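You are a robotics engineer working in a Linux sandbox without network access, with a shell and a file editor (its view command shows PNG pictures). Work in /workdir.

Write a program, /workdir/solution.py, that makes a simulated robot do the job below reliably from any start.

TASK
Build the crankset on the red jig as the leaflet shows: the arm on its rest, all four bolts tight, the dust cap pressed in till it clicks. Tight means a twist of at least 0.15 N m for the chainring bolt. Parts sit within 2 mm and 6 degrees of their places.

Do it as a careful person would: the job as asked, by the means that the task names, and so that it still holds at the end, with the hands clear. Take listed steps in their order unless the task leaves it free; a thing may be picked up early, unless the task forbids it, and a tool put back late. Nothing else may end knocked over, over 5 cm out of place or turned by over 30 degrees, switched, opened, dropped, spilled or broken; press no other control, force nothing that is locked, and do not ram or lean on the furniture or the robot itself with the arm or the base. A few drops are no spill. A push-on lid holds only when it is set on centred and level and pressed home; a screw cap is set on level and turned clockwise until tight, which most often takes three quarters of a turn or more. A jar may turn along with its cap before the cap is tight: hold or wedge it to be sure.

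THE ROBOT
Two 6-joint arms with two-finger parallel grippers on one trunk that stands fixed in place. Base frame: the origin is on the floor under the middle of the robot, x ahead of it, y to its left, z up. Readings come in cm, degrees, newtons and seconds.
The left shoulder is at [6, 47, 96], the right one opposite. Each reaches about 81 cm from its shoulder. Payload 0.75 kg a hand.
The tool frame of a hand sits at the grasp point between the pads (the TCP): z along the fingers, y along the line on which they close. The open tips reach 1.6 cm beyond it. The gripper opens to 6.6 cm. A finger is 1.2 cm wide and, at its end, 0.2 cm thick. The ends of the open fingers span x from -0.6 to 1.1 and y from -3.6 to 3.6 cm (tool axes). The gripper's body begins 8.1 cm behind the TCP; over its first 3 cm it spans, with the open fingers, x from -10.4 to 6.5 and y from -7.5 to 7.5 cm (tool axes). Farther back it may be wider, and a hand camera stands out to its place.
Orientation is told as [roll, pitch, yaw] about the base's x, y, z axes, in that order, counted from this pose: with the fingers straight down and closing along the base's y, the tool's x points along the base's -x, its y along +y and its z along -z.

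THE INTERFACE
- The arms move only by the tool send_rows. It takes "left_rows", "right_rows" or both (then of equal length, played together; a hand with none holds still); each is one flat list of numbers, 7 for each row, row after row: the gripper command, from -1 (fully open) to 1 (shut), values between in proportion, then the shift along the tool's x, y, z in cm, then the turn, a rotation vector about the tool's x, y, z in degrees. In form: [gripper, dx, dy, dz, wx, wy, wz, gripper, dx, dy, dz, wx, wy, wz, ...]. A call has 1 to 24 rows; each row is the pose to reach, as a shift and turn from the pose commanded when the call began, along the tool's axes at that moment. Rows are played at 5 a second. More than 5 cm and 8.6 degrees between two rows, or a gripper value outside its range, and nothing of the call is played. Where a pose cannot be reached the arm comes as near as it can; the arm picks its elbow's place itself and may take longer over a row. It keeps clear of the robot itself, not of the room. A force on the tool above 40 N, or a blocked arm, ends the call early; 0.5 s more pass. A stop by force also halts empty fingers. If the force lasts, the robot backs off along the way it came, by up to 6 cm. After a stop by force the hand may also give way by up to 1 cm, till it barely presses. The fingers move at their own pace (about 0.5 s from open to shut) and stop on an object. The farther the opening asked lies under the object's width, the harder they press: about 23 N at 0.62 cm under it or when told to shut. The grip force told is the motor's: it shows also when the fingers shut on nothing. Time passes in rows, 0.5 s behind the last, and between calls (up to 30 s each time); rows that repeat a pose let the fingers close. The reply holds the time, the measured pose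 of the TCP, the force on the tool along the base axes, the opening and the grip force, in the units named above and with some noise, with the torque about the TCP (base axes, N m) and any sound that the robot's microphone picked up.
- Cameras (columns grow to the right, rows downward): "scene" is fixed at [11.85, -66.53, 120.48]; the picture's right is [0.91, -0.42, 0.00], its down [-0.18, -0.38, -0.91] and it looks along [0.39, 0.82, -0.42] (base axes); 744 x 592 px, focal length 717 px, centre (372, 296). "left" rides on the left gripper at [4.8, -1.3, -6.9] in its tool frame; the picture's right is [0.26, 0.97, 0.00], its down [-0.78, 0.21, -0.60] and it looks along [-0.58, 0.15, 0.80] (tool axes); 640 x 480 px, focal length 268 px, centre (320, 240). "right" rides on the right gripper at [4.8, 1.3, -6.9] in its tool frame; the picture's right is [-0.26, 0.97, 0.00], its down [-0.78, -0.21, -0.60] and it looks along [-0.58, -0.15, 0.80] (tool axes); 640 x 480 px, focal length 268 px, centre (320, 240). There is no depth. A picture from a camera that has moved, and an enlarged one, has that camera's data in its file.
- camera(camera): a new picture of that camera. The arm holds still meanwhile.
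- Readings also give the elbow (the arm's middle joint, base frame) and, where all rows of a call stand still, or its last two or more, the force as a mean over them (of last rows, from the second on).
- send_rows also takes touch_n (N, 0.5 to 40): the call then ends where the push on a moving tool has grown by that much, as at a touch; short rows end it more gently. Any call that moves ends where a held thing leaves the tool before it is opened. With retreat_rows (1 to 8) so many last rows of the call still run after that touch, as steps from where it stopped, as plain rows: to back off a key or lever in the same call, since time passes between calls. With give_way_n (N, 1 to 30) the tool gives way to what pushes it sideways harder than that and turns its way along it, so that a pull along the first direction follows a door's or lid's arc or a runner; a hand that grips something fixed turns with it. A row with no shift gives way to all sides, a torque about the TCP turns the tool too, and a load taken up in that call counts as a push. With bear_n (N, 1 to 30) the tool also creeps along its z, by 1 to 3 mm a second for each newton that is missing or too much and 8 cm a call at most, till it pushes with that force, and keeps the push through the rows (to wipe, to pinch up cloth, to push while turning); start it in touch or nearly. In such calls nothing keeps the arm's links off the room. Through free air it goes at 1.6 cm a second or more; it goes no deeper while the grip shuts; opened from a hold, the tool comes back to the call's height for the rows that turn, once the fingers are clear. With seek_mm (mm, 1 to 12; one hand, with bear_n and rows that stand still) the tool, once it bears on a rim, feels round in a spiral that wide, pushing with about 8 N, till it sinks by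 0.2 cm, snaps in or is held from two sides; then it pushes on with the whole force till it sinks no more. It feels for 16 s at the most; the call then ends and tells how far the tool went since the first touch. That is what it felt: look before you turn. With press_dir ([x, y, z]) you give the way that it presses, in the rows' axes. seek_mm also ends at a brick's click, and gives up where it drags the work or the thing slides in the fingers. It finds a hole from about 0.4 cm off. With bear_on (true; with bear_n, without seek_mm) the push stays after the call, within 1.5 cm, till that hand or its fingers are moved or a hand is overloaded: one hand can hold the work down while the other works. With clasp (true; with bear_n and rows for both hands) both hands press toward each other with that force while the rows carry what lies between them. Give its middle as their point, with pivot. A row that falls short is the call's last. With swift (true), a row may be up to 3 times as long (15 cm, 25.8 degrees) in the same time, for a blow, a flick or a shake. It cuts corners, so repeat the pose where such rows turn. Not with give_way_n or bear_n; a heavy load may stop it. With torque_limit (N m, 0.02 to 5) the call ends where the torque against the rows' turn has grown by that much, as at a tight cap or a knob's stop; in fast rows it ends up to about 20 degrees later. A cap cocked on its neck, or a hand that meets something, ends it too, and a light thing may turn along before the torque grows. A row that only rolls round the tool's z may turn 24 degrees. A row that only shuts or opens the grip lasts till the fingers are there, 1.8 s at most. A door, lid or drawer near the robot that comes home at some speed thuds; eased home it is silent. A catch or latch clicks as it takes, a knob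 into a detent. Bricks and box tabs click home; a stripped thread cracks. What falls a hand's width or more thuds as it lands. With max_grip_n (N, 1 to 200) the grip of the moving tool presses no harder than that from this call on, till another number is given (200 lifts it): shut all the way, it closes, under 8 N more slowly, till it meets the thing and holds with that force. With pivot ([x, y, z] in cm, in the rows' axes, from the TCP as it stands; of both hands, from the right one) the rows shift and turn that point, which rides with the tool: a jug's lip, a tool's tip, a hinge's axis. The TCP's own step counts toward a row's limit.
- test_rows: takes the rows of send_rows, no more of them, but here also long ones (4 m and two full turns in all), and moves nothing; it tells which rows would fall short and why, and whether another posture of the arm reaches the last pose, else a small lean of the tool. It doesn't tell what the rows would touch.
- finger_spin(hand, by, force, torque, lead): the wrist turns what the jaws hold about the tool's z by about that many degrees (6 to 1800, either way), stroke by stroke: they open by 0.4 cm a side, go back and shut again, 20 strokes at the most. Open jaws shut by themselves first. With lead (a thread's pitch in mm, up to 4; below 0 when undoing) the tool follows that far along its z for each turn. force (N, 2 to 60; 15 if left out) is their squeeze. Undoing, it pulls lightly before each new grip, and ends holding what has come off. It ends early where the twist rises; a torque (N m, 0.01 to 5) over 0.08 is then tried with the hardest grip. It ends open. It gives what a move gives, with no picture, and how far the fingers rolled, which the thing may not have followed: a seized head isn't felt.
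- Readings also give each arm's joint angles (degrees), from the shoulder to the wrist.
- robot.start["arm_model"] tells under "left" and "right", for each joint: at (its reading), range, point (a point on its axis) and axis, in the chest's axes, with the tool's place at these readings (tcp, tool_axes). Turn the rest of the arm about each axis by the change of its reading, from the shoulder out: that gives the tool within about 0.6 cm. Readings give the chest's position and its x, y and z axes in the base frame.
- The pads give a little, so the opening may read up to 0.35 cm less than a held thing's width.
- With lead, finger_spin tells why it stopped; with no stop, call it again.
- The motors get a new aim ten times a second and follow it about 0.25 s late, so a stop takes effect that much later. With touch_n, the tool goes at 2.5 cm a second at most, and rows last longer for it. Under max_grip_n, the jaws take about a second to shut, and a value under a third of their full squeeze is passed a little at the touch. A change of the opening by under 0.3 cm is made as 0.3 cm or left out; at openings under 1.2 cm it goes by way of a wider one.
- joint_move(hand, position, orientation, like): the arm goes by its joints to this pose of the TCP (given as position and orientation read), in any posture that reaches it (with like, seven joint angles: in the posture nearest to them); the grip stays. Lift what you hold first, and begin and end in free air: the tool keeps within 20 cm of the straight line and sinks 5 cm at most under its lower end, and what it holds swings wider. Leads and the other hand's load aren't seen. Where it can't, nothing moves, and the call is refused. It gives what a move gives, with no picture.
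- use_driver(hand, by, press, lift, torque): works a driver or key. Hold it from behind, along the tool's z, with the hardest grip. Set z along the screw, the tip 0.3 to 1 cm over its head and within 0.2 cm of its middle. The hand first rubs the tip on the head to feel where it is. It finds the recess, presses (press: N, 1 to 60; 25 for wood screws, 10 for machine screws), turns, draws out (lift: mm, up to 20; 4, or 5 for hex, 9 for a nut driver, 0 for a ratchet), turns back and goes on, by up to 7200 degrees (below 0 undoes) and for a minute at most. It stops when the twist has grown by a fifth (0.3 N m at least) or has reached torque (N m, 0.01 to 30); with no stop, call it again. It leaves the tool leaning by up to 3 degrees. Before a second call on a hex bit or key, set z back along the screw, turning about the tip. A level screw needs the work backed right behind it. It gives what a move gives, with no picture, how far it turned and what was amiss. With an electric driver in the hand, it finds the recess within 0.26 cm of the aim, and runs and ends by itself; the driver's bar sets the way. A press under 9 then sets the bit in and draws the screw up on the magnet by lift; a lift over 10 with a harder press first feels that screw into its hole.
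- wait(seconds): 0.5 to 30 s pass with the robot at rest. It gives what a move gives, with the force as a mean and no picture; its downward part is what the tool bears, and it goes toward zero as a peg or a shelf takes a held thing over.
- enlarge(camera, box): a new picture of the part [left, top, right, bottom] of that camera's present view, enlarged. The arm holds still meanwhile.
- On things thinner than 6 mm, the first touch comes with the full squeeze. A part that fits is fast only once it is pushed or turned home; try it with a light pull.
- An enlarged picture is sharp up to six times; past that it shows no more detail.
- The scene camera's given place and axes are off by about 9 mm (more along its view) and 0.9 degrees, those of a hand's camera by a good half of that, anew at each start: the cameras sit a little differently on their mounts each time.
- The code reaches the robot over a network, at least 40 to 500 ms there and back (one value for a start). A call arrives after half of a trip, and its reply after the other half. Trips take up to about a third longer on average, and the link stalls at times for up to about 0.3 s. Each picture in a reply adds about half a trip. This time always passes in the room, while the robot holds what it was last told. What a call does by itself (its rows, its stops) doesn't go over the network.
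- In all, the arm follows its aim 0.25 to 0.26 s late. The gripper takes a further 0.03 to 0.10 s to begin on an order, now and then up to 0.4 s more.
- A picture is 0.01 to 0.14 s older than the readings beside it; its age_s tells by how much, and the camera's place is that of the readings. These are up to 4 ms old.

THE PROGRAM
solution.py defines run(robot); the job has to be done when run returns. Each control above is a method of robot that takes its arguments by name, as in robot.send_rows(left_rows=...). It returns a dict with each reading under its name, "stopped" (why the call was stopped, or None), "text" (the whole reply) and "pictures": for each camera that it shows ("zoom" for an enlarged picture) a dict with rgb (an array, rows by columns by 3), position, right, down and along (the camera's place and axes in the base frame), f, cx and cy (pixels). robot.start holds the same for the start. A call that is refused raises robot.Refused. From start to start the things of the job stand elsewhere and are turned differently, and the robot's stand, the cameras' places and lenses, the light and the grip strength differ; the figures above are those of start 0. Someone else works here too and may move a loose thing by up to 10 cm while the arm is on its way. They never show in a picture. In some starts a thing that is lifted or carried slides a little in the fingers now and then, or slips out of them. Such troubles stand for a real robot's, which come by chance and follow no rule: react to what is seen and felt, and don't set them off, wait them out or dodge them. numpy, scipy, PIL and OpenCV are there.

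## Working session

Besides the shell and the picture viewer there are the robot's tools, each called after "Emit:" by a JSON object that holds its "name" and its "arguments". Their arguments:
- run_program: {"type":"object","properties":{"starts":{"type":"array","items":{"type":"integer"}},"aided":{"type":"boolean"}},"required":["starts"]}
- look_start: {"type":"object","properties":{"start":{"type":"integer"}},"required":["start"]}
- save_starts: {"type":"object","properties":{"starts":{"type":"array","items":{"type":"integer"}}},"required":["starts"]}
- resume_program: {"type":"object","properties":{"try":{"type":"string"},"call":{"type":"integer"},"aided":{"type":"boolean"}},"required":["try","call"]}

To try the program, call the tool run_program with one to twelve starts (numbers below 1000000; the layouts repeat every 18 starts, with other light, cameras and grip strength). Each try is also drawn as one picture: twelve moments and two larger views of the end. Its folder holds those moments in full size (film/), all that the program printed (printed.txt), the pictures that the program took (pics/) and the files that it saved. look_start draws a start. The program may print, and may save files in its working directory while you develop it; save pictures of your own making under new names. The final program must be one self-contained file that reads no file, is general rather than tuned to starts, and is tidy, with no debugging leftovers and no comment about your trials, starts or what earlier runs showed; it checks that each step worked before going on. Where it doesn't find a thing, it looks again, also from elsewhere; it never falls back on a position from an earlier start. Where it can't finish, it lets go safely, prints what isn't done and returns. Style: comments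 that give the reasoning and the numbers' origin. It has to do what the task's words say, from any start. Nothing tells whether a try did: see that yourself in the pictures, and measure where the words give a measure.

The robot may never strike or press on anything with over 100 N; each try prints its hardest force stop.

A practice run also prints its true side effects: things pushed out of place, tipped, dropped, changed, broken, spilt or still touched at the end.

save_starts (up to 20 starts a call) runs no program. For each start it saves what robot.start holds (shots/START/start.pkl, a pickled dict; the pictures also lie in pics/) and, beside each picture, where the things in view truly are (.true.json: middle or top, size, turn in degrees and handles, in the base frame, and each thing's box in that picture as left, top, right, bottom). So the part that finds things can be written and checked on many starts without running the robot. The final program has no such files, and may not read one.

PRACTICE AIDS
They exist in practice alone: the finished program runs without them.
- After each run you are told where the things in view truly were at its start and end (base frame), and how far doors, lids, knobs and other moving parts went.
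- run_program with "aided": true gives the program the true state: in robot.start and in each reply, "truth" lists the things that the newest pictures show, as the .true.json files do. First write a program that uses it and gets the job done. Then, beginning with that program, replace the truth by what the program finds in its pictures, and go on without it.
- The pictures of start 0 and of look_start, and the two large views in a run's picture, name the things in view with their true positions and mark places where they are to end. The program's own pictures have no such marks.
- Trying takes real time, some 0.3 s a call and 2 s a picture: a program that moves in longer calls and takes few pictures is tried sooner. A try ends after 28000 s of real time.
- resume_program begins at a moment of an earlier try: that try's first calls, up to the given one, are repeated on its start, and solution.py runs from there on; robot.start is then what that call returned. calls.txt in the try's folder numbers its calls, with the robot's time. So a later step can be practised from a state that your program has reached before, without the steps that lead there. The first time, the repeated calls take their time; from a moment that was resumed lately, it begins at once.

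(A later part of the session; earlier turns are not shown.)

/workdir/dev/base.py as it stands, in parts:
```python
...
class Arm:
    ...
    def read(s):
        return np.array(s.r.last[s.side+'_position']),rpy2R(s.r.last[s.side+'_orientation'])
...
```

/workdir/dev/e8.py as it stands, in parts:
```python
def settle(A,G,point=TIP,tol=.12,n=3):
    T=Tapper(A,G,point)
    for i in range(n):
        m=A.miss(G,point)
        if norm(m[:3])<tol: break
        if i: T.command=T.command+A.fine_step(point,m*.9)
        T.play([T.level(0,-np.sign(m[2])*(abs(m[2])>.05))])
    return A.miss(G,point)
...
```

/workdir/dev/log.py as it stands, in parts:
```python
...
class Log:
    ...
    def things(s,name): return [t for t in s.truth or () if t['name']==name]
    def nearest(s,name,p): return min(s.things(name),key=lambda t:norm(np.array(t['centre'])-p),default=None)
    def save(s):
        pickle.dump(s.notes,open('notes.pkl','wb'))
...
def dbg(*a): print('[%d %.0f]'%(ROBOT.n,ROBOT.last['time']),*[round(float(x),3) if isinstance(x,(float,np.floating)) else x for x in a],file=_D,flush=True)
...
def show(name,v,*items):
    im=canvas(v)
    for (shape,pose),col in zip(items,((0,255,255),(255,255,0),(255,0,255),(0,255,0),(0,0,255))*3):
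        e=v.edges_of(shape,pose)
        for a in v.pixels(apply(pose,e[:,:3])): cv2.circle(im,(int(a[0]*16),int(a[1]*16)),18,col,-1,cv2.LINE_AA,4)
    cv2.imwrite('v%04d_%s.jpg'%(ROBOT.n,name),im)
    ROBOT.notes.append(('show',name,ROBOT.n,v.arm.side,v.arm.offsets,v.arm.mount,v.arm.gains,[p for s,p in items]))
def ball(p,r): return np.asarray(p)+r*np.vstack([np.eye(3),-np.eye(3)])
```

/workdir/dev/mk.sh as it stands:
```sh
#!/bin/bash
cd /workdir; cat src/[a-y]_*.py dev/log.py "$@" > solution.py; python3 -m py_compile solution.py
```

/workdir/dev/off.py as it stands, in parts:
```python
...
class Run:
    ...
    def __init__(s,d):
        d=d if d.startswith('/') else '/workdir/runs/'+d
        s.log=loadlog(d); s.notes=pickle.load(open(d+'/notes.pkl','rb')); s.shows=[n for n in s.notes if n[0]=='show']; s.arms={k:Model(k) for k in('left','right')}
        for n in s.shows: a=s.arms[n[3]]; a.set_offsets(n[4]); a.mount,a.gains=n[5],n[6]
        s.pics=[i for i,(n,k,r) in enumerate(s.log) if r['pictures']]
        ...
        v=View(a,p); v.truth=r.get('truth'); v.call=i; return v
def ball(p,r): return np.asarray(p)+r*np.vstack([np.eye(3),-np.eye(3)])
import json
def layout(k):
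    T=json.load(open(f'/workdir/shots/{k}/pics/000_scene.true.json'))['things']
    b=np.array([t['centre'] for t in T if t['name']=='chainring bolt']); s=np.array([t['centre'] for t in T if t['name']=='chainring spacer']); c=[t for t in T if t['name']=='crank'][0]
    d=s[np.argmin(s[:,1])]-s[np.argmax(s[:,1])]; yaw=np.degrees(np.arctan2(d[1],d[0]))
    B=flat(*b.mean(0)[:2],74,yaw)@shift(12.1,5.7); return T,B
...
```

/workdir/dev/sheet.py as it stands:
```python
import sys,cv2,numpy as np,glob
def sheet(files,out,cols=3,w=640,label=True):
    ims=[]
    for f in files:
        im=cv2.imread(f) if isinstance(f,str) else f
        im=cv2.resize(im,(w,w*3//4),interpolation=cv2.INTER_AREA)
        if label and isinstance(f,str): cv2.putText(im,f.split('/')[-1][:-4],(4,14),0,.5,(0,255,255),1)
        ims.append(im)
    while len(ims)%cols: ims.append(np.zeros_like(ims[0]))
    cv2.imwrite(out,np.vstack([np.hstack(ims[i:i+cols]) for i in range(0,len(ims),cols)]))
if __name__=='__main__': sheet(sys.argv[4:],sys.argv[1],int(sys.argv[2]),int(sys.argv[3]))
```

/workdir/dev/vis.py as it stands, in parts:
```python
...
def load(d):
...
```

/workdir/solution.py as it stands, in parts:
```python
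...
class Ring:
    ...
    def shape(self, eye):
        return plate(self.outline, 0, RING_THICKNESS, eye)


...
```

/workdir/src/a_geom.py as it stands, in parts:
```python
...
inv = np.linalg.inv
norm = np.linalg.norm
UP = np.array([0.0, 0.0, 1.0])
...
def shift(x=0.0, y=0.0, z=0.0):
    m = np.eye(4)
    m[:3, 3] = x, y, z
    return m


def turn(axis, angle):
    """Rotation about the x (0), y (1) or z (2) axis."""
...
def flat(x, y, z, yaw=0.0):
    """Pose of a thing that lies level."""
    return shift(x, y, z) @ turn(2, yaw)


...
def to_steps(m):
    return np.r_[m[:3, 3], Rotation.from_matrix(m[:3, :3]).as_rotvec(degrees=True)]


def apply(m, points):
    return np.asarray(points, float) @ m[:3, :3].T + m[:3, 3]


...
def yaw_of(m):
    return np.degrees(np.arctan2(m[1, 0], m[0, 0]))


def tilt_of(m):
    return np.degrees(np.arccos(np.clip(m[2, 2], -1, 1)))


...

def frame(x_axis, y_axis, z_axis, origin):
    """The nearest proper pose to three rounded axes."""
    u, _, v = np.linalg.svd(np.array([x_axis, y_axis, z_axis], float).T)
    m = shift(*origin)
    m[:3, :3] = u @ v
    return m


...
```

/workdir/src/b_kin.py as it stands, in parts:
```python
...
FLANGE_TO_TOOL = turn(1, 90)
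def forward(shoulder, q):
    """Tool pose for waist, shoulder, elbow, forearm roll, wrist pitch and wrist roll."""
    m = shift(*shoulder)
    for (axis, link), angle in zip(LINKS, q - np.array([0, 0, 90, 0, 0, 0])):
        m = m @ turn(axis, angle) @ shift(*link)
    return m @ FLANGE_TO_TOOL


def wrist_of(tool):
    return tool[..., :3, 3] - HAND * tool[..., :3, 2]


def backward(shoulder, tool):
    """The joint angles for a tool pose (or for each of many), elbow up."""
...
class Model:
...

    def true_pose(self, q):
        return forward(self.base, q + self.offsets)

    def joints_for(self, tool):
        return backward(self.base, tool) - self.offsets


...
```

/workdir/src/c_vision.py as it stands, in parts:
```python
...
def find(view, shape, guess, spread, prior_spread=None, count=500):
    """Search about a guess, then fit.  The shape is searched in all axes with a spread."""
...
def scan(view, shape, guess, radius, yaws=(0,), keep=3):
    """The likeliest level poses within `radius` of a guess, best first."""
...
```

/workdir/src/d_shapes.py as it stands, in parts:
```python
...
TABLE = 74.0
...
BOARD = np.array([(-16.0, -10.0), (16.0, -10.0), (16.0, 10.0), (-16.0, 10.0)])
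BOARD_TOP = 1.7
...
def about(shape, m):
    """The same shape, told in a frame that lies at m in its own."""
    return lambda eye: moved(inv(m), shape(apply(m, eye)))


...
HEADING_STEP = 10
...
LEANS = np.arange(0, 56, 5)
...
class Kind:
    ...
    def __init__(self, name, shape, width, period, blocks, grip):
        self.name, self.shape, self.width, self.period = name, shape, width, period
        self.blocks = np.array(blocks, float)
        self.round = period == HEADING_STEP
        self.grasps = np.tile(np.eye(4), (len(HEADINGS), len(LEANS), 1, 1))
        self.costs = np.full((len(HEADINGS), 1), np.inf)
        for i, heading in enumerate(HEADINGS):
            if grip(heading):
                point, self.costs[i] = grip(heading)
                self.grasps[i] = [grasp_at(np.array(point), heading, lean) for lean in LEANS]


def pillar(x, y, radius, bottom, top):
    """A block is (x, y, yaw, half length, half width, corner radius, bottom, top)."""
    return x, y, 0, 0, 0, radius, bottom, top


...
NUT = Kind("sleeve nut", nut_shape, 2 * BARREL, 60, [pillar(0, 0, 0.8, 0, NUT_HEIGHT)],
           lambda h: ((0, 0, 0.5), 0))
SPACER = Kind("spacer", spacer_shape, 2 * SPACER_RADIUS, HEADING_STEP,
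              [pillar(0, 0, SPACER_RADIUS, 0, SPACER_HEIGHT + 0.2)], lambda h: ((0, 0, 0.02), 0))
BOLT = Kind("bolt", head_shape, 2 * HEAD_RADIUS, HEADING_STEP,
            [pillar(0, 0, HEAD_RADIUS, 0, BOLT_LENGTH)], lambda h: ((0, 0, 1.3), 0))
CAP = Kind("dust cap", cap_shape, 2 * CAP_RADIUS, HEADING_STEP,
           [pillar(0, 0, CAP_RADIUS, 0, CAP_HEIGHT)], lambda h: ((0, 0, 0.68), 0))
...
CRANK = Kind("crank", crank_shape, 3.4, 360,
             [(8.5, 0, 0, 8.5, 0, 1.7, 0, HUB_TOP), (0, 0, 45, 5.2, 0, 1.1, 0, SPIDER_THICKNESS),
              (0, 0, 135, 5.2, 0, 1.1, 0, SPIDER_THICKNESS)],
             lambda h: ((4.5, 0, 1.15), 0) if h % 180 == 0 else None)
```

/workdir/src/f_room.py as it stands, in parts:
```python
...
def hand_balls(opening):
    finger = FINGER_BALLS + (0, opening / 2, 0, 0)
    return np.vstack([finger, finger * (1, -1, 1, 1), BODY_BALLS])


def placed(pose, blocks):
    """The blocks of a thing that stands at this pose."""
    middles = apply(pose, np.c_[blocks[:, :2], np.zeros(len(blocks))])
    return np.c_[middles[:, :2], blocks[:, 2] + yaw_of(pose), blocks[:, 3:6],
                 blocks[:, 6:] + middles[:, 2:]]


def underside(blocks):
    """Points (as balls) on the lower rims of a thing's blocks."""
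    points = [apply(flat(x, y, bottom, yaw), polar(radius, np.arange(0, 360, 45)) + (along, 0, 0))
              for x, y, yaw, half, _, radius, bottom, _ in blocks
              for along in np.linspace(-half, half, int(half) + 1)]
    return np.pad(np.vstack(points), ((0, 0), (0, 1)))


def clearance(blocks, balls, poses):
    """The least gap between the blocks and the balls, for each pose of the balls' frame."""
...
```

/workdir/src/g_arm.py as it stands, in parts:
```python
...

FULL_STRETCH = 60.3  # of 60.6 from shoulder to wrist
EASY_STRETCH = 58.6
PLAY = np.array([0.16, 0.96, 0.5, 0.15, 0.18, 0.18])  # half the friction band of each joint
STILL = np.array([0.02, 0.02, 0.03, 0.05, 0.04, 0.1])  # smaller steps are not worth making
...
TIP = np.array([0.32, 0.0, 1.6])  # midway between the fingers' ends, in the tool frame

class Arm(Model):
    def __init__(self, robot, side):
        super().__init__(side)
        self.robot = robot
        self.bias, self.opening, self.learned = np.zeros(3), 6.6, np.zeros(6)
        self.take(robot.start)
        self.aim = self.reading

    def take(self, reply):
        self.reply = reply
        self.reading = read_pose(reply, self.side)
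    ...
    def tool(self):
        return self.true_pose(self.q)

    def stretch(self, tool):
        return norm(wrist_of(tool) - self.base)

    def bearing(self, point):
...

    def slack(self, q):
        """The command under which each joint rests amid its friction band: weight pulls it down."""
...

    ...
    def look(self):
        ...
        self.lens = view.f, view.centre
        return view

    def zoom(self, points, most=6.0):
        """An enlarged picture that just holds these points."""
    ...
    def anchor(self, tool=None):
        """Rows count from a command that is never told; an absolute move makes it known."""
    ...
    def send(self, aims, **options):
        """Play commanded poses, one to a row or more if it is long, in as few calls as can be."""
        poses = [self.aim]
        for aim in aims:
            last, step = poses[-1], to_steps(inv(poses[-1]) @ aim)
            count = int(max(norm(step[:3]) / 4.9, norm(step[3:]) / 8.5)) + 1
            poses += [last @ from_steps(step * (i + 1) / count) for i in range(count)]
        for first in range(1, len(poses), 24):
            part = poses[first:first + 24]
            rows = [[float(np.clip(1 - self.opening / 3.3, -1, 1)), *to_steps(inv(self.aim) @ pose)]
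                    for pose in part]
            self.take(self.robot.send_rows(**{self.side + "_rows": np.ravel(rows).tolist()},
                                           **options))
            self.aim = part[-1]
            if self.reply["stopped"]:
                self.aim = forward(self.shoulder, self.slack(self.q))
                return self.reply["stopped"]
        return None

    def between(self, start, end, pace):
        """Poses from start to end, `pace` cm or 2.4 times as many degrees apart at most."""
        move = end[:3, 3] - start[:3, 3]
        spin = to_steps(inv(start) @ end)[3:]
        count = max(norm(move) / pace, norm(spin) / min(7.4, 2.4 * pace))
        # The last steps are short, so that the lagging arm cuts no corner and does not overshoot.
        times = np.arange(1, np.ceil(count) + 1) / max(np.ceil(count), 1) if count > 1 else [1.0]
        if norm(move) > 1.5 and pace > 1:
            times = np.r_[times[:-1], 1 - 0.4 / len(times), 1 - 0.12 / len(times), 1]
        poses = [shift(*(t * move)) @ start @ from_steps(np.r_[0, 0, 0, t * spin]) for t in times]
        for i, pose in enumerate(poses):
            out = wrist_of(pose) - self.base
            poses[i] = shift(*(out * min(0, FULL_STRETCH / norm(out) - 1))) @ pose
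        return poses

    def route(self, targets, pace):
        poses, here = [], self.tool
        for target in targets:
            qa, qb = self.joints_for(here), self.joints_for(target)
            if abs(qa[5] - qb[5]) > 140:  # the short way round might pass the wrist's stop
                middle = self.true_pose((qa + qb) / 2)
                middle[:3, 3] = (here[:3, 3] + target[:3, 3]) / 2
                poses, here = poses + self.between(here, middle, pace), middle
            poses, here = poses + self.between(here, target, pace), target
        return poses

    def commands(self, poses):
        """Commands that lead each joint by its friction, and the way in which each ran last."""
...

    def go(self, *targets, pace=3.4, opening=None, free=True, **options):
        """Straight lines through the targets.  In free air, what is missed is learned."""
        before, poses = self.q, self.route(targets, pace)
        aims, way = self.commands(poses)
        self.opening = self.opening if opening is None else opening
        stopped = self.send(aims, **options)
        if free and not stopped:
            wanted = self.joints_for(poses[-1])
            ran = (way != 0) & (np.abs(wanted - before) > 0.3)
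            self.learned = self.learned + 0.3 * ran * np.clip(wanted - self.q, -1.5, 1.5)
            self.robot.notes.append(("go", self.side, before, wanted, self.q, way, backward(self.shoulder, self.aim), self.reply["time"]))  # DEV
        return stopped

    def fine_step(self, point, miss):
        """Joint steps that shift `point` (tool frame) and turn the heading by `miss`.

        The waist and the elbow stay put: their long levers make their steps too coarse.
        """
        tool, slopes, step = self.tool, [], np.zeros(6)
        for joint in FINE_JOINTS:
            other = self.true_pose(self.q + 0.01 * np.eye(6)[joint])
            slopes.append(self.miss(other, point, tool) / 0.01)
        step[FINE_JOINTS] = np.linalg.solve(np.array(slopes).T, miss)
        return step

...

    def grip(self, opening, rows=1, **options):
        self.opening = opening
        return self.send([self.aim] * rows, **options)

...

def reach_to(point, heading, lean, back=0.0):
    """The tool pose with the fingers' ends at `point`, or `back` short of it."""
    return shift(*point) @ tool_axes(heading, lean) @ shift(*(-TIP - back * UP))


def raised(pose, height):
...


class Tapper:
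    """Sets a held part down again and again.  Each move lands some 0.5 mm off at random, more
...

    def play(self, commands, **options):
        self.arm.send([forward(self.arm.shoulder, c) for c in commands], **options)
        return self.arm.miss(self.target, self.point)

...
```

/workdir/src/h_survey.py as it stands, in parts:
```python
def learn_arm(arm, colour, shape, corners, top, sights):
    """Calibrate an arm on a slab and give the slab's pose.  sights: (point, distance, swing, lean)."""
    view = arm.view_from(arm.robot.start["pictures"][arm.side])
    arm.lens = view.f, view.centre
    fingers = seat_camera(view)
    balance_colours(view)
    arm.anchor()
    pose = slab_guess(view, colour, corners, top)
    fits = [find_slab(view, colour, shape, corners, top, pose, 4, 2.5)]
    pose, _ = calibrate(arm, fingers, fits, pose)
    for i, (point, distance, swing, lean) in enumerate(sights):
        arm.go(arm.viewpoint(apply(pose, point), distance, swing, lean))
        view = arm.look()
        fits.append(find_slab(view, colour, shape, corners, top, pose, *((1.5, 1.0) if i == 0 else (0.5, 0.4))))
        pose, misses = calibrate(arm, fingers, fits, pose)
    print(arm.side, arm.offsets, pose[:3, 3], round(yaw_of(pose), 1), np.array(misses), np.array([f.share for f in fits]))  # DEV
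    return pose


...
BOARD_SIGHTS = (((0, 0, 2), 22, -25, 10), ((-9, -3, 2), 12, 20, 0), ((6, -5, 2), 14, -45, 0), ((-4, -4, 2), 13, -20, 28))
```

```bash
cd /workdir; python3 - <<'E'
p='/workdir/src/g_arm.py'; s=open(p).read()
s=s.replace('''FULL_STRETCH = 60.3  # of 60.6 from shoulder to wrist
EASY_STRETCH = 58.6
''','''FULL_STRETCH = 60.3  # of 60.6 from shoulder to wrist
''')
s=s.replace('''class Arm(Model):
    def __init__''','''class Mishap(Exception):
    """A step went wrong and may be tried again."""


class Arm(Model):
    def __init__''')
s=s.replace('''        self.aim = self.reading

    def take''','''        self.aim = self.reading
        self.load = self.held = None  # the part in the fingers, and its pose in the tool frame

    def take''')
s=s.replace('''    def stretch(self, tool):
        return norm(wrist_of(tool) - self.base)
''','''    def strain(self, tools):
        """How awkward each pose is; infinite where it, or 3 cm over it, is out of reach.

        A nearly straight arm or wrist is close to a singularity, where it moves inexactly.
        """
        _, _, elbow, roll, pitch, spin = np.moveaxis(self.joints_for(tools), -1, 0)
        out = wrist_of(tools) - self.base
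        stretch = np.maximum(norm(out, axis=-1), norm(out + 3 * UP, axis=-1))
        cost = (((stretch - 54).clip(0) / 3) ** 2 + ((32 - pitch).clip(0) / 10) ** 2
                + (roll / 70) ** 2 + (spin / 110) ** 2)
        return np.where((stretch < FULL_STRETCH - 0.2) & (pitch > 13) & (pitch < 120) & (elbow < 168)
                        & (np.abs(roll) < 100) & (np.abs(spin) < 160), cost, np.inf)
''')
s=s.replace('''            if self.reply["stopped"]:
                self.aim = forward(self.shoulder, self.slack(self.q))
                return self.reply["stopped"]
        return None
''','''            if self.reply["stopped"]:
                self.aim = self.reading  # a stop makes the measured pose the commanded one
                raise Mishap(f"the {self.side} arm stopped: {self.reply['stopped']}")
''')
a=s.index('    def go(self'); b=s.index('    def fine_step')
s=s[:a]+'''    def go(self, *targets, pace=3.6, opening=None, free=True):
        """Straight lines through the targets.  In free air, what is missed is learned."""
        before, poses = self.q, self.route(targets, pace)
        aims, way = self.commands(poses)
        self.opening = self.opening if opening is None else opening
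        self.send(aims)
        if free:
            wanted = self.joints_for(poses[-1])
            ran = (way != 0) & (np.abs(wanted - before) > 0.3)
            self.learned = self.learned + 0.3 * ran * np.clip(wanted - self.q, -1.5, 1.5)
            self.robot.notes.append(("go", self.side, before, wanted, self.q, way, backward(self.shoulder, self.aim), self.reply["time"], self.load and self.load.kind.name))  # DEV

    def travel(self, blocks, *targets, opening=None):
        """Up, over and down to the first target, just high enough for the hand and its load."""
        balls = hand_balls(max(self.width, opening or 0))
        if self.load:
            bulk = underside(self.load.kind.blocks)
            balls = np.vstack([balls, np.c_[apply(self.held, bulk[:, :3]), bulk[:, 3]]])
        ends = self.tool, targets[0]
        margin = min(1.5, clearance(blocks, balls, ends).max())
        for level in TABLE + np.arange(2, 24, 1.5):
            corners = [raised(end, level - end[2, 3]) if end[2, 3] < level else end for end in ends]
            crossing = corners[:1] + self.route(corners[1:], 1.5, corners[0])
            if clearance(blocks, balls, crossing).min() >= margin:
                break
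        # The arm trails its command and cuts corners, so it goes a little higher on a long way.
        extra = min(1.5, 0.15 * norm(ends[0][:2, 3] - ends[1][:2, 3]))
        corners = [raised(end, level + extra - end[2, 3]) for end in ends if end[2, 3] < level + extra]
        self.go(*corners, *targets, opening=opening)

'''+s[b:]
s=s.replace('''    def route(self, targets, pace):
        poses, here = [], self.tool
''','''    def route(self, targets, pace, start=None):
        poses, here = [], self.tool if start is None else start
''')
a=s.index('    def grip(self'); b=s.index('def reach_to')
s=s[:a]+'''    def settle(self, target, tolerance):
        """Trim the fingers' ends onto a target; tolerance: (sideways, upright)."""
        tapper, miss = Tapper(self, target, TIP), self.miss(target, TIP)
        for _ in range(4):
            if norm(miss[:2]) < tolerance[0] and abs(miss[2]) < tolerance[1]:
                break
            miss = tapper.tap(0.2, 0.0)
            tapper.deepen(-0.7 * miss[2])
        return miss

    def grip(self, opening, **options):
        self.opening = opening
        self.send([self.aim], **options)

    def relax(self):
        """Stop pressing: command each joint to where it is."""
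        self.send([forward(self.shoulder, self.slack(self.q))])

    def viewpoint(self, blocks, point, distance, swing=0.0, lean=0.0):
        """A pose that points at `point`, as near as may be to this distance, swing and lean."""
        wishes = [(distance + back, swing + aside, more) for back in (0, 3, 7, 12)
                  for aside in range(-45, 46, 15) for more in LEANS]
        poses = np.array([reach_to(point, self.bearing(point) + s, k, d) for d, s, k in wishes])
        cost = 0.3 * self.strain(poses) + (((wishes - np.array([distance, swing, lean]))
                                            / (3, 25, 15)) ** 2).sum(1)
        cost[clearance(blocks, hand_balls(self.opening), poses) < 1.2] = np.inf
        return poses[np.argmin(cost)] if np.isfinite(cost.min()) else None


'''+s[b:]
a=s.index('    def play(self')
s=s[:a]+'''    def deepen(self, depth):
        self.command = self.command + depth * self.down

    def play(self, commands):
        self.arm.send([forward(self.arm.shoulder, c) for c in commands])
        return self.arm.miss(self.target, self.point)

    def tap(self, lift, press):
        """Up by `lift`, over, and down till `press` under the target; gives what is missing."""
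        rows = [self.level(-lift, -1, self.last)] * (self.count > 0) + [self.level(-lift, -1)]
        miss = self.play(rows + [self.level(depth, 1) for depth in (-lift / 2, min(press, 0.05), press)])
        self.last, self.count = self.command, self.count + 1
        gain = max(0.35, 0.9 / self.count)
        self.command = self.command + self.arm.fine_step(self.point, miss * (gain, gain, 0, gain))
        dbg("     tap", turn(2, -self.arm.q[0])[:3, :3] @ miss[:3] * 10, miss[3])  # DEV
        return miss


'''
open(p,'w').write(s)

p='/workdir/src/h_survey.py'; s=open(p).read()
s=s.replace("def learn_arm(arm, colour, shape, corners, top, sights):","def learn_arm(arm, colour, shape, corners, top, blocks, sights):")
s=s.replace("        arm.go(arm.viewpoint(apply(pose, point), distance, swing, lean))","        room = np.vstack([TABLE_BLOCK, placed(pose, blocks)])\n        arm.travel(room, arm.viewpoint(room, apply(pose, point), distance, swing, lean))")
s=s.replace("    print(arm.side","    dbg(arm.side")
s=s.replace("    return pose\n","    arm.set_level(TABLE - pose[2, 3])\n    return flat(*pose[:2, 3], TABLE, yaw_of(pose))\n")
open(p,'w').write(s)

p='/workdir/src/b_kin.py'; s=open(p).read()
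s=s.replace('''    def true_pose(self''','''    def set_level(self, rise):
        """Make both arms agree on the table's height."""
        self.base = self.base + rise * UP

    def true_pose(self''')
open(p,'w').write(s)
p='/workdir/dev/log.py'; s=open(p).read()
s=s.replace("v.arm.gains,[p for s,p in items]))","v.arm.gains,[p for s,p in items],v.arm.base))").replace("def ball(p,r): return np.asarray(p)+r*np.vstack([np.eye(3),-np.eye(3)])\n","")
open(p,'w').write(s)
p='/workdir/dev/off.py'; s=open(p).read()
s=s.replace("a.mount,a.gains=n[5],n[6]","a.mount,a.gains=n[5],n[6]; a.base=n[8] if len(n)>8 else a.base").replace("def ball(p,r): return np.asarray(p)+r*np.vstack([np.eye(3),-np.eye(3)])\n","def dbg(*a): pass\ndef show(*a): pass\n")
open(p,'w').write(s)
p='/workdir/src/a_geom.py'; s=open(p).read()
s=s.replace('''def frame(x_axis''','''def ball(centre, radius):
    return np.asarray(centre) + radius * np.vstack([np.eye(3), -np.eye(3)])


def frame(x_axis''')
open(p,'w').write(s)
E
cat > src/i_handle.py <<'E'
# ---------------------------------------------------------------------------------------------
# Handling parts: choosing a grasp, taking a part, and setting it down.
# ---------------------------------------------------------------------------------------------

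GAP = 1.2  # the fingers open this much wider than the part
PADS = shift(0.32, 0, 1.2)  # where the pads bear, in the tool frame


class Part:
    def __init__(self, kind, pose):
        self.kind, self.pose = kind, pose

    def blocks(self):
        if tilt_of(self.pose) > 30:
            x, y, z = apply(self.pose, self.kind.middle)
            return np.array([pillar(x, y, 1.3, TABLE, z + 0.8)])
        return placed(self.pose, self.kind.blocks)


class Handler:
    def __init__(self, robot):
        self.robot = robot
        self.left, self.right = Arm(robot, "left"), Arm(robot, "right")
        self.furniture, self.parts = TABLE_BLOCK, []

    def room(self, without=None):
        """All blocks but those of the parts in hand, and of one more part."""
        skip = (without, self.left.load, self.right.load)
        return np.vstack([self.furniture] + [p.blocks() for p in self.parts if p not in skip])

    def park(self, arm):
        """Fold an arm away before its own shoulder, out of the other's reach."""
        home = reach_to(np.array([29.0, 1.06 * arm.shoulder[1], TABLE + 22]), 0, 0)
        if norm(arm.tool[:3, 3] - home[:3, 3]) > 3:
            arm.travel(self.room(), home)

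    def use(self, arm):
        self.park(self.right if arm is self.left else self.left)

    def grasp_costs(self, arm, part, pose):
        """What each of a part's grasps costs, with the part at this pose."""
        kind, tools = part.kind, pose @ part.kind.grasps
        cost = arm.strain(tools) + kind.costs + (LEANS / 30) ** 2
        ok = np.isfinite(cost)
        if ok.any():
            room, balls = self.room(part), hand_balls(kind.width + GAP)
            ends = balls[:, 2] > 0
            body = clearance(room, balls[~ends], tools[ok])
            clear = np.minimum(body, clearance(room, balls[ends], tools[ok]) + 0.08) > 0
            cost[ok] += np.where(clear, 2 * (1 - body).clip(0) ** 2, np.inf)
        return cost

    def plan(self, arm, part, start, goal):
        """The best (cost, grasp, goal) for a transfer; the goal may be turned by the part's period."""
        there = self.grasp_costs(arm, part, goal)
        turns = np.arange(0, 360, part.kind.period)
        total = (self.grasp_costs(arm, part, start)
                 + np.array([np.roll(there, -angle // HEADING_STEP, 0) for angle in turns]))
        k, i, j = np.unravel_index(np.argmin(total), total.shape)
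        return total[k, i, j], part.kind.grasps[i, j], goal @ turn(2, turns[k])

    def sight(self, arm, part, radius):
        """Fit a part that is within `radius` of where it is thought to be."""
        kind, guess = part.kind, part.pose
        if kind.size > 3:
            view = arm.look()
            found = find(view, kind.shape, guess, (radius / 2, radius / 2, 0.1, 0.3, 0.3, 3 * radius))
        else:
            view = arm.zoom(ball(apply(guess, kind.middle), kind.size + radius))
            yaws, spin = ((0,), 0.01) if kind.round else ((0, 20, -20), 8)
            found = max((find(view, kind.shape, pose, (0.08, 0.08, 0.05, 0.1, 0.1, spin))
                         for pose in scan(view, kind.shape, guess, radius, yaws)),
                        key=lambda f: f.share)
        show("sight", view, (kind.shape, found.pose))  # DEV
        dbg("  sight", kind.name, found.share, to_steps(inv(guess) @ found.pose))  # DEV
        return found

    def look_at_load(self, arm, view, slide, swing):
        """Fit the part in the fingers; it may have slid along the pads and swung between them."""
        kind, pads = arm.load.kind, inv(arm.held) @ PADS
        spin = 0.01 if kind.round else 1.0
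        found = find(view, about(kind.shape, pads), view.tool @ PADS,
                     (slide, 0.03 + 0.2 * slide, slide, 0.3 + 0.1 * swing, swing, spin))
        dbg("  load", found.share, to_steps(inv(view.tool @ PADS) @ found.pose))  # DEV
        arm.held = inv(view.tool) @ found.pose @ inv(pads)
        show("load", view, (kind.shape, view.tool @ arm.held))  # DEV
        return found

    def pick(self, arm, part, goal):
        """Take a part so that it can be set at `goal`; gives the goal as the grasp needs it turned."""
        kind = part.kind
        self.use(arm)
        _, grasp, _ = self.plan(arm, part, part.pose, goal)
        arm.travel(self.room(), raised(part.pose @ grasp, 3.5), opening=kind.width + GAP)
        found = self.sight(arm, part, 1.2)
        if found.share < 0.4:
            raise Mishap(f"the {kind.name} is not where it was")
        part.pose = flat(*found.pose[:2, 3], part.pose[2, 3], yaw_of(found.pose))
        cost, grasp, goal = self.plan(arm, part, part.pose, goal)
        if not np.isfinite(cost):
            raise Mishap(f"the {kind.name} cannot be reached")
        target = found.pose @ grasp
        dbg("  grasp", cost, "lean", 180 - tilt_of(target), "q", arm.joints_for(target))  # DEV
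        arm.go(raised(target, 3.0), raised(target, 1.5), target, pace=2.5)
        miss = arm.settle(target, (0.2, kind.depth_tolerance))
        arm.grip(0)
        dbg("  gripped", miss, "width", arm.width, arm.reply[arm.side + "_grip_force"])  # DEV
        if not -0.45 < arm.width - kind.width < 0.25:
            raise Mishap(f"the {kind.name} is not in the fingers")
        held = inv(arm.tool) @ found.pose
        arm.load, arm.held = part, shift(0, (inv(grasp) - held)[1, 3], 0) @ held
        arm.go(raised(target, 1.0), raised(target, 2.2), pace=1.2, free=False)
        return goal

    def let_go(self, arm):
        """Open the fingers and rise clear."""
        part, start = arm.load, arm.tool
        part.pose, arm.load = start @ arm.held, None
        arm.grip(part.kind.width + GAP)
        arm.go(raised(start, 1.2), raised(start, 3.0), pace=1.5, free=False)

    def set_down(self, arm, goal):
        """Stand the part in the fingers on a level surface."""
        part = arm.load
        arm.travel(self.room(), raised(goal @ inv(arm.held), 1.2))
        view = arm.look() if part.kind.size > 3 else arm.zoom(
            ball(apply(arm.tool @ arm.held, part.kind.middle), part.kind.size + 0.3))
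        self.look_at_load(arm, view, 0.1, 2)
        tapper = Tapper(arm, goal @ inv(arm.held), arm.held[:3, 3])
        for press in (0.3, 0.55, 0.8):
            if tapper.play([tapper.level(d, 1) for d in (press - 0.6, press - 0.3, press)])[2] < press - 0.15:
                break
        dbg("  down", press, arm.miss(goal @ inv(arm.held), arm.held[:3, 3]))  # DEV
        arm.relax()
        self.let_go(arm)
        part.pose = flat(*part.pose[:2, 3], goal[2, 3], yaw_of(part.pose))


E
python3 - <<'E'
p='/workdir/src/d_shapes.py'; s=open(p).read()
s=s.replace('''        self.round = period == HEADING_STEP
''','''        self.round = period == HEADING_STEP
        x, _, _, half, _, radius, _, top = self.blocks[0]
        self.middle, self.size = np.array([x, 0, top / 2]), np.hypot(half + radius, top / 2)
        self.depth_tolerance = 0.07 if top < 1 else 0.14
''')
open(p,'w').write(s)
E
cat > dev/e9.py <<'E'
def tr(name,p): 
    t=ROBOT.nearest(name,p); return t and (t['centre'],t.get('tilt'),t.get('foot_top_z'),t['size'])
def run(robot):
    robot=Log(robot)
    try:
        H=Handler(robot); R,L=H.right,H.left; TT={n:robot.things(n) for n in('sleeve nut','dust cap')}
        L.anchor(); H.park(L)
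        B=learn_arm(R,woodness,board_shape,BOARD,BOARD_TOP,BOARD_BLOCKS,BOARD_SIGHTS); robot.notes.append(('B',B))
        H.furniture=np.vstack([TABLE_BLOCK,placed(B,BOARD_BLOCKS)])
        bolts=[Part(BOLT,B@p) for p in BOLT_CUPS]; sp=[Part(SPACER,B@p) for p in SPACER_PEGS]; crank=Part(CRANK,B@CRANK_STAND)
        lv=lambda t:flat(*t['centre'][:2],74+1.7*(t['centre'][2]>75.6))
        nuts=[Part(NUT,lv(t)) for t in TT['sleeve nut']]; cap=Part(CAP,lv(TT['dust cap'][0]))
        H.parts=bolts+sp+nuts+[crank,cap]
        spots=[B@shift(x,y,z) for x,y,z in((-5.5,-7.5,1.7),(-1,-7.5,1.7),(3,-7.5,1.7),(7,-7.5,1.7),(0,0,1.7),(4,0,1.7),(8,0,1.7),(12,-1,1.7))]
        def spot(p): return next(s for s in spots if clearance(H.room(p),np.array([[0,0,2.2,2.0]]),s)>0.05)
        def close(part,r):
            for le in (0,40):
                p=apply(part.pose,part.kind.middle); R.travel(H.room(),R.viewpoint(H.room(),p,2.5,0,le)); show('close',R.zoom(ball(p,r)))
        for part,name,n in((bolts[2],'chainring bolt',3),(sp[1],'chainring spacer',2),(cap,'dust cap',1),(crank,'crank',1)):
            for i in range(n):
                try:
                    dbg('==',name,i)
                    g=part.pose if part is crank else spot(part)
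                    g=H.pick(R,part,g); dbg(tr(name,part.pose[:3,3]))
                    if part is crank:
                        R.go(raised(R.tool,4)); H.look_at_load(R,R.look(),.1,3); dbg(tr(name,part.pose[:3,3]),R.reply['right_contact_force'])
                        robot.wait(seconds=10); H.look_at_load(R,R.look(),.1,3); dbg(tr(name,part.pose[:3,3]))
                    H.set_down(R,g)
                    if i==0 and part is not crank: close(part,1.3+(part is cap)*.5)
                    else: H.sight(R,part,.5)
                    dbg(tr(name,part.pose[:3,3]))
                except Mishap as e:
                    dbg('MISHAP',e); R.load=None; R.grip(4); R.go(raised(R.tool,4)); R.anchor(); break
    finally: robot.save()
E
dev/mk.sh dev/e9.py; cat > /tmp/t2.py <<'E'
exec(open('dev/off.py').read())
class Rb: start=pickle.load(open('shots/5/start.pkl','rb'))
H=Handler(Rb); T,B=layout(5); H.furniture=np.vstack([TABLE_BLOCK,placed(B,BOARD_BLOCKS)])
bolts=[Part(BOLT,B@p) for p in BOLT_CUPS]; sp=[Part(SPACER,B@p) for p in SPACER_PEGS]; crank=Part(CRANK,B@CRANK_STAND); H.parts=bolts+sp+[crank]
for p in H.parts:
    t=time.time(); c,g,goal=H.plan(H.right,p,p.pose,p.pose if p is crank else B@shift(-5.5,-7.5,1.7)); print(p.kind.name,round(c,2),round(180-tilt_of(g)),H.right.joints_for(p.pose@g),round(time.time()-t,3))
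t=time.time(); print(H.right.viewpoint(H.room(),B[:3,3],5,20,20),time.time()-t)
E
python3 /tmp/t2.py
```

```text
Traceback (most recent call last):
  File "/tmp/t2.py", line 6, in <module>
    t=time.time(); c,g,goal=H.plan(H.right,p,p.pose,p.pose if p is crank else B@shift(-5.5,-7.5,1.7)); print(p.kind.name,round(c,2),round(180-tilt_of(g)),H.right.joints_for(p.pose@g),round(time.time()-t,3))
                            ~~~~~~^^^^^^^^^^^^^^^^^^^^^^^^^^^^^^^^^^^^^^^^^^^^^^^^^^^^^^^^^^^^^^^^^^^
  File "/workdir/src/i_handle.py", line 55, in plan
    there = self.grasp_costs(arm, part, goal)
  File "/workdir/src/i_handle.py", line 43, in grasp_costs
    cost = arm.strain(tools) + kind.costs + (LEANS / 30) ** 2
           ~~~~~~~~~~^^^^^^^
  File "/workdir/src/g_arm.py", line 41, in strain
    _, _, elbow, roll, pitch, spin = np.moveaxis(self.joints_for(tools), -1, 0)
                                                 ~~~~~~~~~~~~~~~^^^^^^^
  File "/workdir/src/b_kin.py", line 66, in joints_for
    return backward(self.base, tool) - self.offsets
           ~~~~~~~~^^^^^^^^^^^^^^^^^
  File "/workdir/src/b_kin.py", line 32, in backward
    forearm = Rotation.from_euler("ZY", np.stack([waist, lift + bend - np.pi / 2], -1))
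  File "scipy/spatial/transform/_rotation.pyx", line 1428, in scipy.spatial.transform._rotation.Rotation.from_euler
  File "scipy/spatial/transform/_rotation.pyx", line 541, in scipy.spatial.transform._rotation._format_angles
ValueError: Expected `angles` to be at most 2-dimensional with width equal to number of axes specified, got (36, 12, 2) for shape
```

```bash
cd /workdir; python3 - <<'E'
p='/workdir/src/b_kin.py'; s=open(p).read()
s=s.replace('''    forearm = Rotation.from_euler("ZY", np.stack([waist, lift + bend - np.pi / 2], -1))
    r = forearm.inv().as_matrix() @ (tool @ FLANGE_TO_TOOL.T)[..., :3, :3]
''','''    forearm = Rotation.from_euler("ZY", np.c_[waist.ravel(), np.ravel(lift + bend) - np.pi / 2])
    r = (forearm.inv().as_matrix().reshape(tool.shape[:-2] + (3, 3))
         @ (tool @ FLANGE_TO_TOOL.T)[..., :3, :3])
''')
open(p,'w').write(s)
E
dev/mk.sh dev/e9.py; python3 /tmp/t2.py
```

```text
bolt 0.06 5 [56.48 47.48 68.2   0.4  59.34 -4.19] 0.035
bolt 0.22 10 [53.26 48.9  65.76 -0.59 55.35  3.07] 0.033
bolt 0.0 0 [54.08 44.7  73.63  0.   61.67  3.61] 0.036
bolt 0.05 0 [50.52 49.91 63.38  0.   66.71  0.04] 0.035
spacer 0.0 0 [44.37 39.68 84.77  0.   55.55  3.9 ] 0.036
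spacer 0.0 0 [40.77 35.54 92.87 -0.   51.6   0.29] 0.036
spacer 0.09 0 [ 36.94  31.9   99.94  -0.    48.16 -33.54] 0.036
spacer 0.41 10 [ 33.21  24.51 114.69  -4.25  31.12  16.18] 0.036
crank 1.0 10 [ 38.8   50.48  61.91   8.9   61.66 -55.5 ] 0.006
[[ -0.67  -0.7    0.24  42.66]
 [ -0.66   0.71   0.24 -16.73]
 [ -0.34   0.    -0.94  80.31]
 [  0.     0.     0.     1.  ]] 0.025491714477539062
```

Emit:
{"name": "run_program", "arguments": {"starts": [5,12], "aided": true}}

```text
start 5: the program ran to its end; ended at 204 s after 120 calls; force stops 0; side effects: none; picture: runs/012_start5/film.png
truly, at the start (base frame, cm): small chainring middle [41.3, 45.3, 77.0], turned -103.0 degrees; large chainring middle [45.4, 63.2, 77.0], turned -103.0 degrees; crank middle [48.6, -11.5, 77.8], turned -89.0 degrees; sleeve nut middle [29.5, -19.9, 74.8], turned 8.0 degrees; chainring spacer middle [40.5, -13.3, 76.9], turned -89.0 degrees; sleeve nut middle [36.8, -26.2, 76.5], turned -25.0 degrees; chainring spacer middle [40.5, -17.3, 76.9], turned -89.0 degrees; sleeve nut middle [33.9, 13.0, 74.8], turned -64.0 degrees; chainring spacer middle [40.5, -21.3, 76.9], turned -89.0 degrees; sleeve nut middle [36.0, -30.7, 76.5], turned -105.0 degrees; chainring spacer middle [40.6, -25.3, 76.9], turned -89.0 degrees; dust cap middle [33.8, 19.7, 74.6], turned 80.0 degrees; chainring bolt middle [36.1, -1.3, 76.9], turned -89.0 degrees; chainring bolt middle [36.2, -5.3, 76.9], turned -89.0 degrees; chainring bolt middle [40.3, -1.3, 76.9], turned -89.0 degrees; chainring bolt middle [40.4, -5.3, 76.9], turned -89.0 degrees
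truly, at the end (base frame, cm): small chainring middle [41.3, 45.3, 77.0], turned -103.0 degrees; large chainring middle [45.4, 63.2, 77.0], turned -103.0 degrees; crank middle [48.8, -11.6, 77.8], turned -89.0 degrees; sleeve nut middle [29.5, -19.9, 74.8], turned 8.0 degrees; chainring spacer middle [40.5, -13.3, 76.9], turned -89.0 degrees; sleeve nut middle [36.8, -26.2, 76.5], turned -25.0 degrees; chainring spacer middle [36.5, -14.5, 75.9], turned -91.0 degrees; sleeve nut middle [33.9, 13.0, 74.8], turned -64.0 degrees; chainring spacer middle [40.5, -21.3, 76.9], turned -89.0 degrees; sleeve nut middle [36.0, -30.7, 76.5], turned -105.0 degrees; chainring spacer middle [40.6, -25.3, 76.9], turned -89.0 degrees; dust cap middle [36.6, -18.2, 76.3], turned -48.0 degrees; chainring bolt middle [36.2, -1.3, 76.9], turned -89.0 degrees; chainring bolt middle [36.7, -9.7, 76.6], turned -90.0 degrees; chainring bolt middle [40.4, -1.3, 76.9], turned -89.0 degrees; chainring bolt middle [40.4, -5.3, 76.9], turned -89.0 degrees

start 12: the program ran to its end; ended at 155 s after 117 calls; force stops 0; side effects: none; picture: runs/012_start12/film.png
truly, at the start (base frame, cm): small chainring middle [42.9, 27.6, 77.0], turned -92.0 degrees; large chainring middle [43.5, 46.0, 77.0], turned -92.0 degrees; crank middle [47.1, -27.8, 77.8], turned -90.0 degrees; sleeve nut middle [30.2, -34.1, 74.8], turned 118.0 degrees; chainring spacer middle [38.9, -29.5, 76.9], turned -90.0 degrees; sleeve nut middle [28.2, -28.4, 74.8], turned -151.0 degrees; chainring spacer middle [38.9, -33.5, 76.9], turned -90.0 degrees; sleeve nut middle [44.8, -50.2, 74.6], turned -175.0 degrees; chainring spacer middle [38.9, -37.5, 76.9], turned -90.0 degrees; sleeve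 nut middle [29.5, -48.9, 74.8], turned 77.0 degrees; chainring spacer middle [38.9, -41.5, 76.9], turned -90.0 degrees; dust cap middle [29.1, -40.9, 74.6], turned 117.0 degrees; chainring bolt middle [34.7, -17.5, 76.9], turned -90.0 degrees; chainring bolt middle [34.7, -21.5, 76.9], turned -90.0 degrees; chainring bolt middle [38.9, -17.5, 76.9], turned -90.0 degrees; chainring bolt middle [38.9, -21.5, 76.9], turned -90.0 degrees
truly, at the end (base frame, cm): small chainring middle [42.9, 27.6, 77.0], turned -92.0 degrees; large chainring middle [43.5, 46.0, 77.0], turned -92.0 degrees; crank middle [46.9, -27.9, 77.8], turned -90.0 degrees; sleeve nut middle [30.2, -34.1, 74.8], turned 118.0 degrees; chainring spacer middle [38.9, -29.5, 76.9], turned -90.0 degrees; sleeve nut middle [28.2, -28.4, 74.8], turned -151.0 degrees; chainring spacer middle [34.9, -30.6, 75.9], turned -80.0 degrees; sleeve nut middle [44.8, -50.2, 74.6], turned -175.0 degrees; chainring spacer middle [38.9, -37.5, 76.9], turned -90.0 degrees; sleeve nut middle [29.5, -48.9, 74.8], turned 77.0 degrees; chainring spacer middle [38.9, -41.5, 76.9], turned -90.0 degrees; dust cap middle [35.0, -34.4, 76.3], turned 126.0 degrees; chainring bolt middle [34.7, -17.5, 76.9], turned -90.0 degrees; chainring bolt middle [36.0, -26.1, 76.3], turned -69.0 degrees; chainring bolt middle [38.9, -17.5, 76.9], turned -90.0 degrees; chainring bolt middle [38.9, -21.5, 76.9], turned -90.0 degrees
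```

```bash
cd /workdir; cat runs/012_start5/dbg.txt | cut -c1-150; echo; head -30 runs/012_start12/dbg.txt | cut -c1-150;  python3 dev/sheet.py /tmp/a.png 5 300 $(ls runs/012_start5/v*.jpg | head -15) $(ls runs/012_start12/v*.jpg | head -5)
```

```text
[11 20] right [ 0.   -0.05  0.02  3.49  0.43  2.9 ] [ 43.4  -15.45  73.81] -88.5 [0.22 0.16 0.16 0.2  0.36] [0.85 0.88 0.88 0.82 0.62]
[11 20] == chainring bolt 0
[13 24]   sight bolt 0.562 [ 0.09 -0.05 -0.04  0.02 -0.01  0.  ]
[13 24]   grasp 0.006 lean 0.021 q [55.6  45.12 73.22 -3.51 61.26  1.19]
[15 28]      tap [1.21 0.47 3.44] -0.025
[16 30]      tap [-1.24 -0.22 -1.64] -0.011
[17 32]      tap [-0.93  0.11 -0.72] -0.01
[18 34]   gripped [-0.06 -0.07 -0.07 -0.01] width 1.18 33.2
[19 35] ([36.3, -5.4, 79.3], 1, [78.3, 80.3], [1.3, 1.3, 1.9])
[21 38]   load 0.825 [ 0.05  0.01 -0.06  0.46  2.5  -0.  ]
[22 40]   down 0.3 [ 0.05  0.11 -0.04 -0.07]
[29 50] ([36.6, -9.8, 76.6], 0, [75.7, 77.6], [1.3, 1.3, 1.9])
[29 50] == chainring bolt 1
[31 53]   sight bolt 0.637 [-0.13  0.1  -0.02 -0.01  0.01 -0.  ]
[31 53]   grasp 0.006 lean 0.014 q [52.1  39.73 84.43 -3.47 55.44 -2.4 ]
[33 57]      tap [-1.28  0.22  0.74] 0.189
[34 58]   gripped [-0.1  -0.09  0.07  0.19] width 1.18 33.3
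[35 60] ([36.7, -9.8, 79.3], 0, [78.3, 80.2], [1.3, 1.3, 1.9])
[37 62]   load 0.789 [ 0.1   0.01 -0.07  0.01  2.35  0.  ]
[38 64]   down 0.3 [-0.05  0.02 -0.04  0.15]
[42 68]   sight bolt 0.637 [-0.08  0.1   0.05 -0.01 -0.    0.  ]
[42 68] ([36.7, -9.8, 76.6], 0, [75.7, 77.6], [1.3, 1.3, 1.9])
[42 68] == chainring bolt 2
[44 71]   sight bolt 0.613 [-0.11  0.13  0.04 -0.01 -0.02 -0.  ]
[44 71]   grasp 0.006 lean 0.025 q [52.04 39.9  83.96 -3.51 55.76 -2.22]
[46 75]   gripped [0.14 0.07 0.02 0.03] width 1.16 32.5
[47 76] ([36.9, -9.6, 79.2], 2, [78.2, 80.2], [1.3, 1.3, 1.9])
[49 78]   load 0.764 [ 0.09  0.01 -0.03  0.62  3.23 -0.  ]
[50 80]   down 0.3 [-0.01 -0.01 -0.04 -0.09]
[54 85]   sight bolt 0.625 [-0.11  0.09  0.06 -0.01 -0.04 -0.  ]
[54 85] ([36.7, -9.7, 76.6], 0, [75.7, 77.6], [1.3, 1.3, 1.9])
[54 85] == chainring spacer 0
[56 88]   sight spacer 0.947 [ 0.11 -0.02  0.08  0.02  0.01 -0.  ]
[56 88]   grasp 0.007 lean 0.021 q [42.31 35.66 92.79 -3.5  51.12 -2.1 ]
[58 92]      tap [0.76 0.14 1.14] -0.23
[59 94]      tap [ 0.35  0.18 -0.14] 0.074
[60 95]   gripped [ 0.01  0.04 -0.01  0.07] width 1.48 32.6
[61 97] ([40.6, -17.2, 79.4], 4, [79.2, 79.7], [1.6, 1.5, 0.4])
[63 99]   load 0.831 [ 0.02  0.01  0.06  1.38 -0.19  0.  ]
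[64 102]   down 0.3 [-0.    0.07 -0.02 -0.18]
[71 110] ([36.6, -14.4, 75.9], 0, [75.7, 76.1], [1.6, 1.5, 0.4])
[71 110] == chainring spacer 1
[73 112]   sight spacer 0.968 [0.02 0.02 0.07 0.02 0.01 0.  ]
[73 112]   grasp 0.007 lean 0.023 q [48.37 35.72 95.2  -3.51 48.66  3.78]
[75 117]      tap [-0.01 -0.64  0.18] -0.071
[76 118]   gripped [ 0.05 -0.04  0.02 -0.07] width 1.48 32.9
[77 120] ([36.7, -14.2, 78.7], 10, [78.3, 79.0], [1.6, 1.5, 0.4])
[79 121]   load 0.449 [-0.12  0.02  0.04  0.63  0.76 -0.  ]
[80 124]   down 0.3 [ 0.03  0.07 -0.01 -0.33]
[84 128]   sight spacer 0.979 [ 0.14 -0.09  0.05  0.02  0.01 -0.  ]
[84 128] ([36.5, -14.5, 75.9], 0, [75.7, 76.1], [1.6, 1.5, 0.4])
[84 128] == dust cap 0
[86 134]   sight dust cap 0.814 [-1.46 -0.39 -0.07 -0.06 -0.02  0.  ]
[86 134]   grasp 8.356 lean 39.948 q [68.55 70.83 36.01 -1.86 32.83 -5.4 ]
[88 139]      tap [ 1.26 -0.83  1.7 ] -0.191
[89 141]      tap [-0.4   1.45 -1.45] 0.262
[90 143]      tap [1.68 0.77 3.75] -0.029
[91 145]      tap [0.8  0.28 2.87] -0.03
[92 146]   gripped [ 0.    0.09  0.29 -0.03] width 2.63 33.1
[93 148] ([33.8, 19.7, 76.8], 1, [76.1, 77.5], [2.8, 2.8, 1.3])
[96 156]   load 0.747 [ 0.08  0.   -0.05 -0.58  0.5   0.  ]
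[97 158]   down 0.3 [ 0.05 -0.1   0.08 -0.3 ]
[104 169] ([36.6, -18.2, 76.3], 0, [75.7, 77.0], [2.8, 2.8, 1.3])
[104 169] == crank 0
[106 174]   sight crank 0.631 [-0.14  0.   -0.1   0.17 -0.01 -0.13]
[106 174]   grasp 1.081 lean 9.987 q [ 40.52  51.03  61.36   5.2   61.02 -57.53]
[108 178]   gripped [ 0.16  0.01  0.02 -0.32] width 3.22 33.4
[109 180] ([48.7, -11.8, 79.5], 1, [78.1, 80.9], [23.0, 9.4, 2.7])
[111 182]   load 0.58 [ 0.03 -0.03  0.04 -0.38 -0.19 -0.11]
[111 182] ([48.6, -11.9, 82.9], 1, [81.4, 84.4], [23.0, 9.4, 2.7]) [2.7, 3.4, -10.6]
[113 193]   load 0.593 [ 0.02 -0.    0.   -0.12 -0.18  0.05]
[113 193] ([48.7, -11.8, 83.4], 1, [82.0, 84.8], [23.0, 9.4, 2.7])
[115 196]   load 0.587 [ 0.01  0.   -0.02 -0.03 -0.01 -0.04]
[116 198]   down 0.3 [-0.06 -0.02  0.11 -0.02]
[120 203]   sight crank 0.654 [-0.01  0.05 -0.11  0.13 -0.    0.03]
[120 203] ([48.8, -11.6, 77.8], 0, [76.5, 79.2], [23.0, 9.4, 2.7])

[11 18] right [-0.    0.01  0.27 -1.71  0.25 -0.49] [ 42.58 -31.2   74.05] -90.6 [0.21 0.26 0.14 0.29 0.37] [0.72 0.89 0.93 0.86 0.75]
[11 18] == chainring bolt 0
[13 21]   sight bolt 0.625 [ 0.13  0.05  0.04 -0.03 -0.02  0.  ]
[13 21]   grasp 0.002 lean 0.031 q [ 41.26  24.89 111.62   1.71  42.98   2.39]
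[15 24]      tap [ 1.41 -0.14  1.78] 0.117
[16 26]      tap [-0.9   0.02 -0.66] -0.186
[17 27]   gripped [-0.07 -0.06 -0.07 -0.19] width 1.21 32.3
[18 28] ([34.8, -21.4, 79.3], 1, [78.4, 80.3], [1.3, 1.3, 1.9])
[20 31]   load 0.733 [ 0.09  0.   -0.15 -0.26  1.65  0.  ]
[21 32]   down 0.3 [-0.   -0.06 -0.07 -0.04]
[28 41] ([34.9, -26.0, 76.6], 0, [75.7, 77.6], [1.3, 1.3, 1.9])
[28 41] == chainring bolt 1
[30 43]   sight bolt 0.637 [ 0.18 -0.1  -0.03 -0.    0.01  0.  ]
[30 43]   grasp 0.003 lean 0.006 q [ 35.64  21.94 118.23   1.72  39.29  -3.3 ]
[32 46]      tap [0.5  1.03 0.14] -0.386
[33 48]   gripped [-0.02  0.11  0.01 -0.39] width 1.17 33.2
[34 49] ([35.2, -25.8, 79.3], 2, [78.3, 80.3], [1.3, 1.3, 1.9])
[36 50]   load 0.655 [ 0.02 -0.04 -0.14  0.64  1.21 -0.  ]
[37 51]   down 0.3 [ 0.1  -0.05 -0.04 -0.17]
[41 55]   sight bolt 0.725 [ 0.03 -0.01 -0.06  0.    0.01 -0.  ]
[41 55] ([34.8, -25.9, 76.6], 0, [75.7, 77.6], [1.3, 1.3, 1.9])
[41 55] == chainring bolt 2
[43 56]   sight bolt 0.688 [ 0.03 -0.1   0.05 -0.03 -0.03  0.  ]
[43 56]   grasp 0.003 lean 0.038 q [ 35.92  21.82 118.23   1.7   39.45  -3.02]
[45 59]      tap [-0.4   0.25  0.15] 0.111
[46 60]   gripped [-0.05 -0.    0.01  0.11] width 1.17 33.0
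[47 62] ([35.1, -25.8, 79.2], 0, [78.2, 80.1], [1.3, 1.3, 1.9])
[49 63]   load 0.821 [ 0.07 -0.01 -0.11  0.23  1.92  0.  ]
[50 64]   down 0.3 [-0.01 -0.09 -0.1  -0.2 ]
[54 68]   sight bolt 0.263 [ 0.35  0.11 -0.07 -0.   -0.02  0.  ]
```

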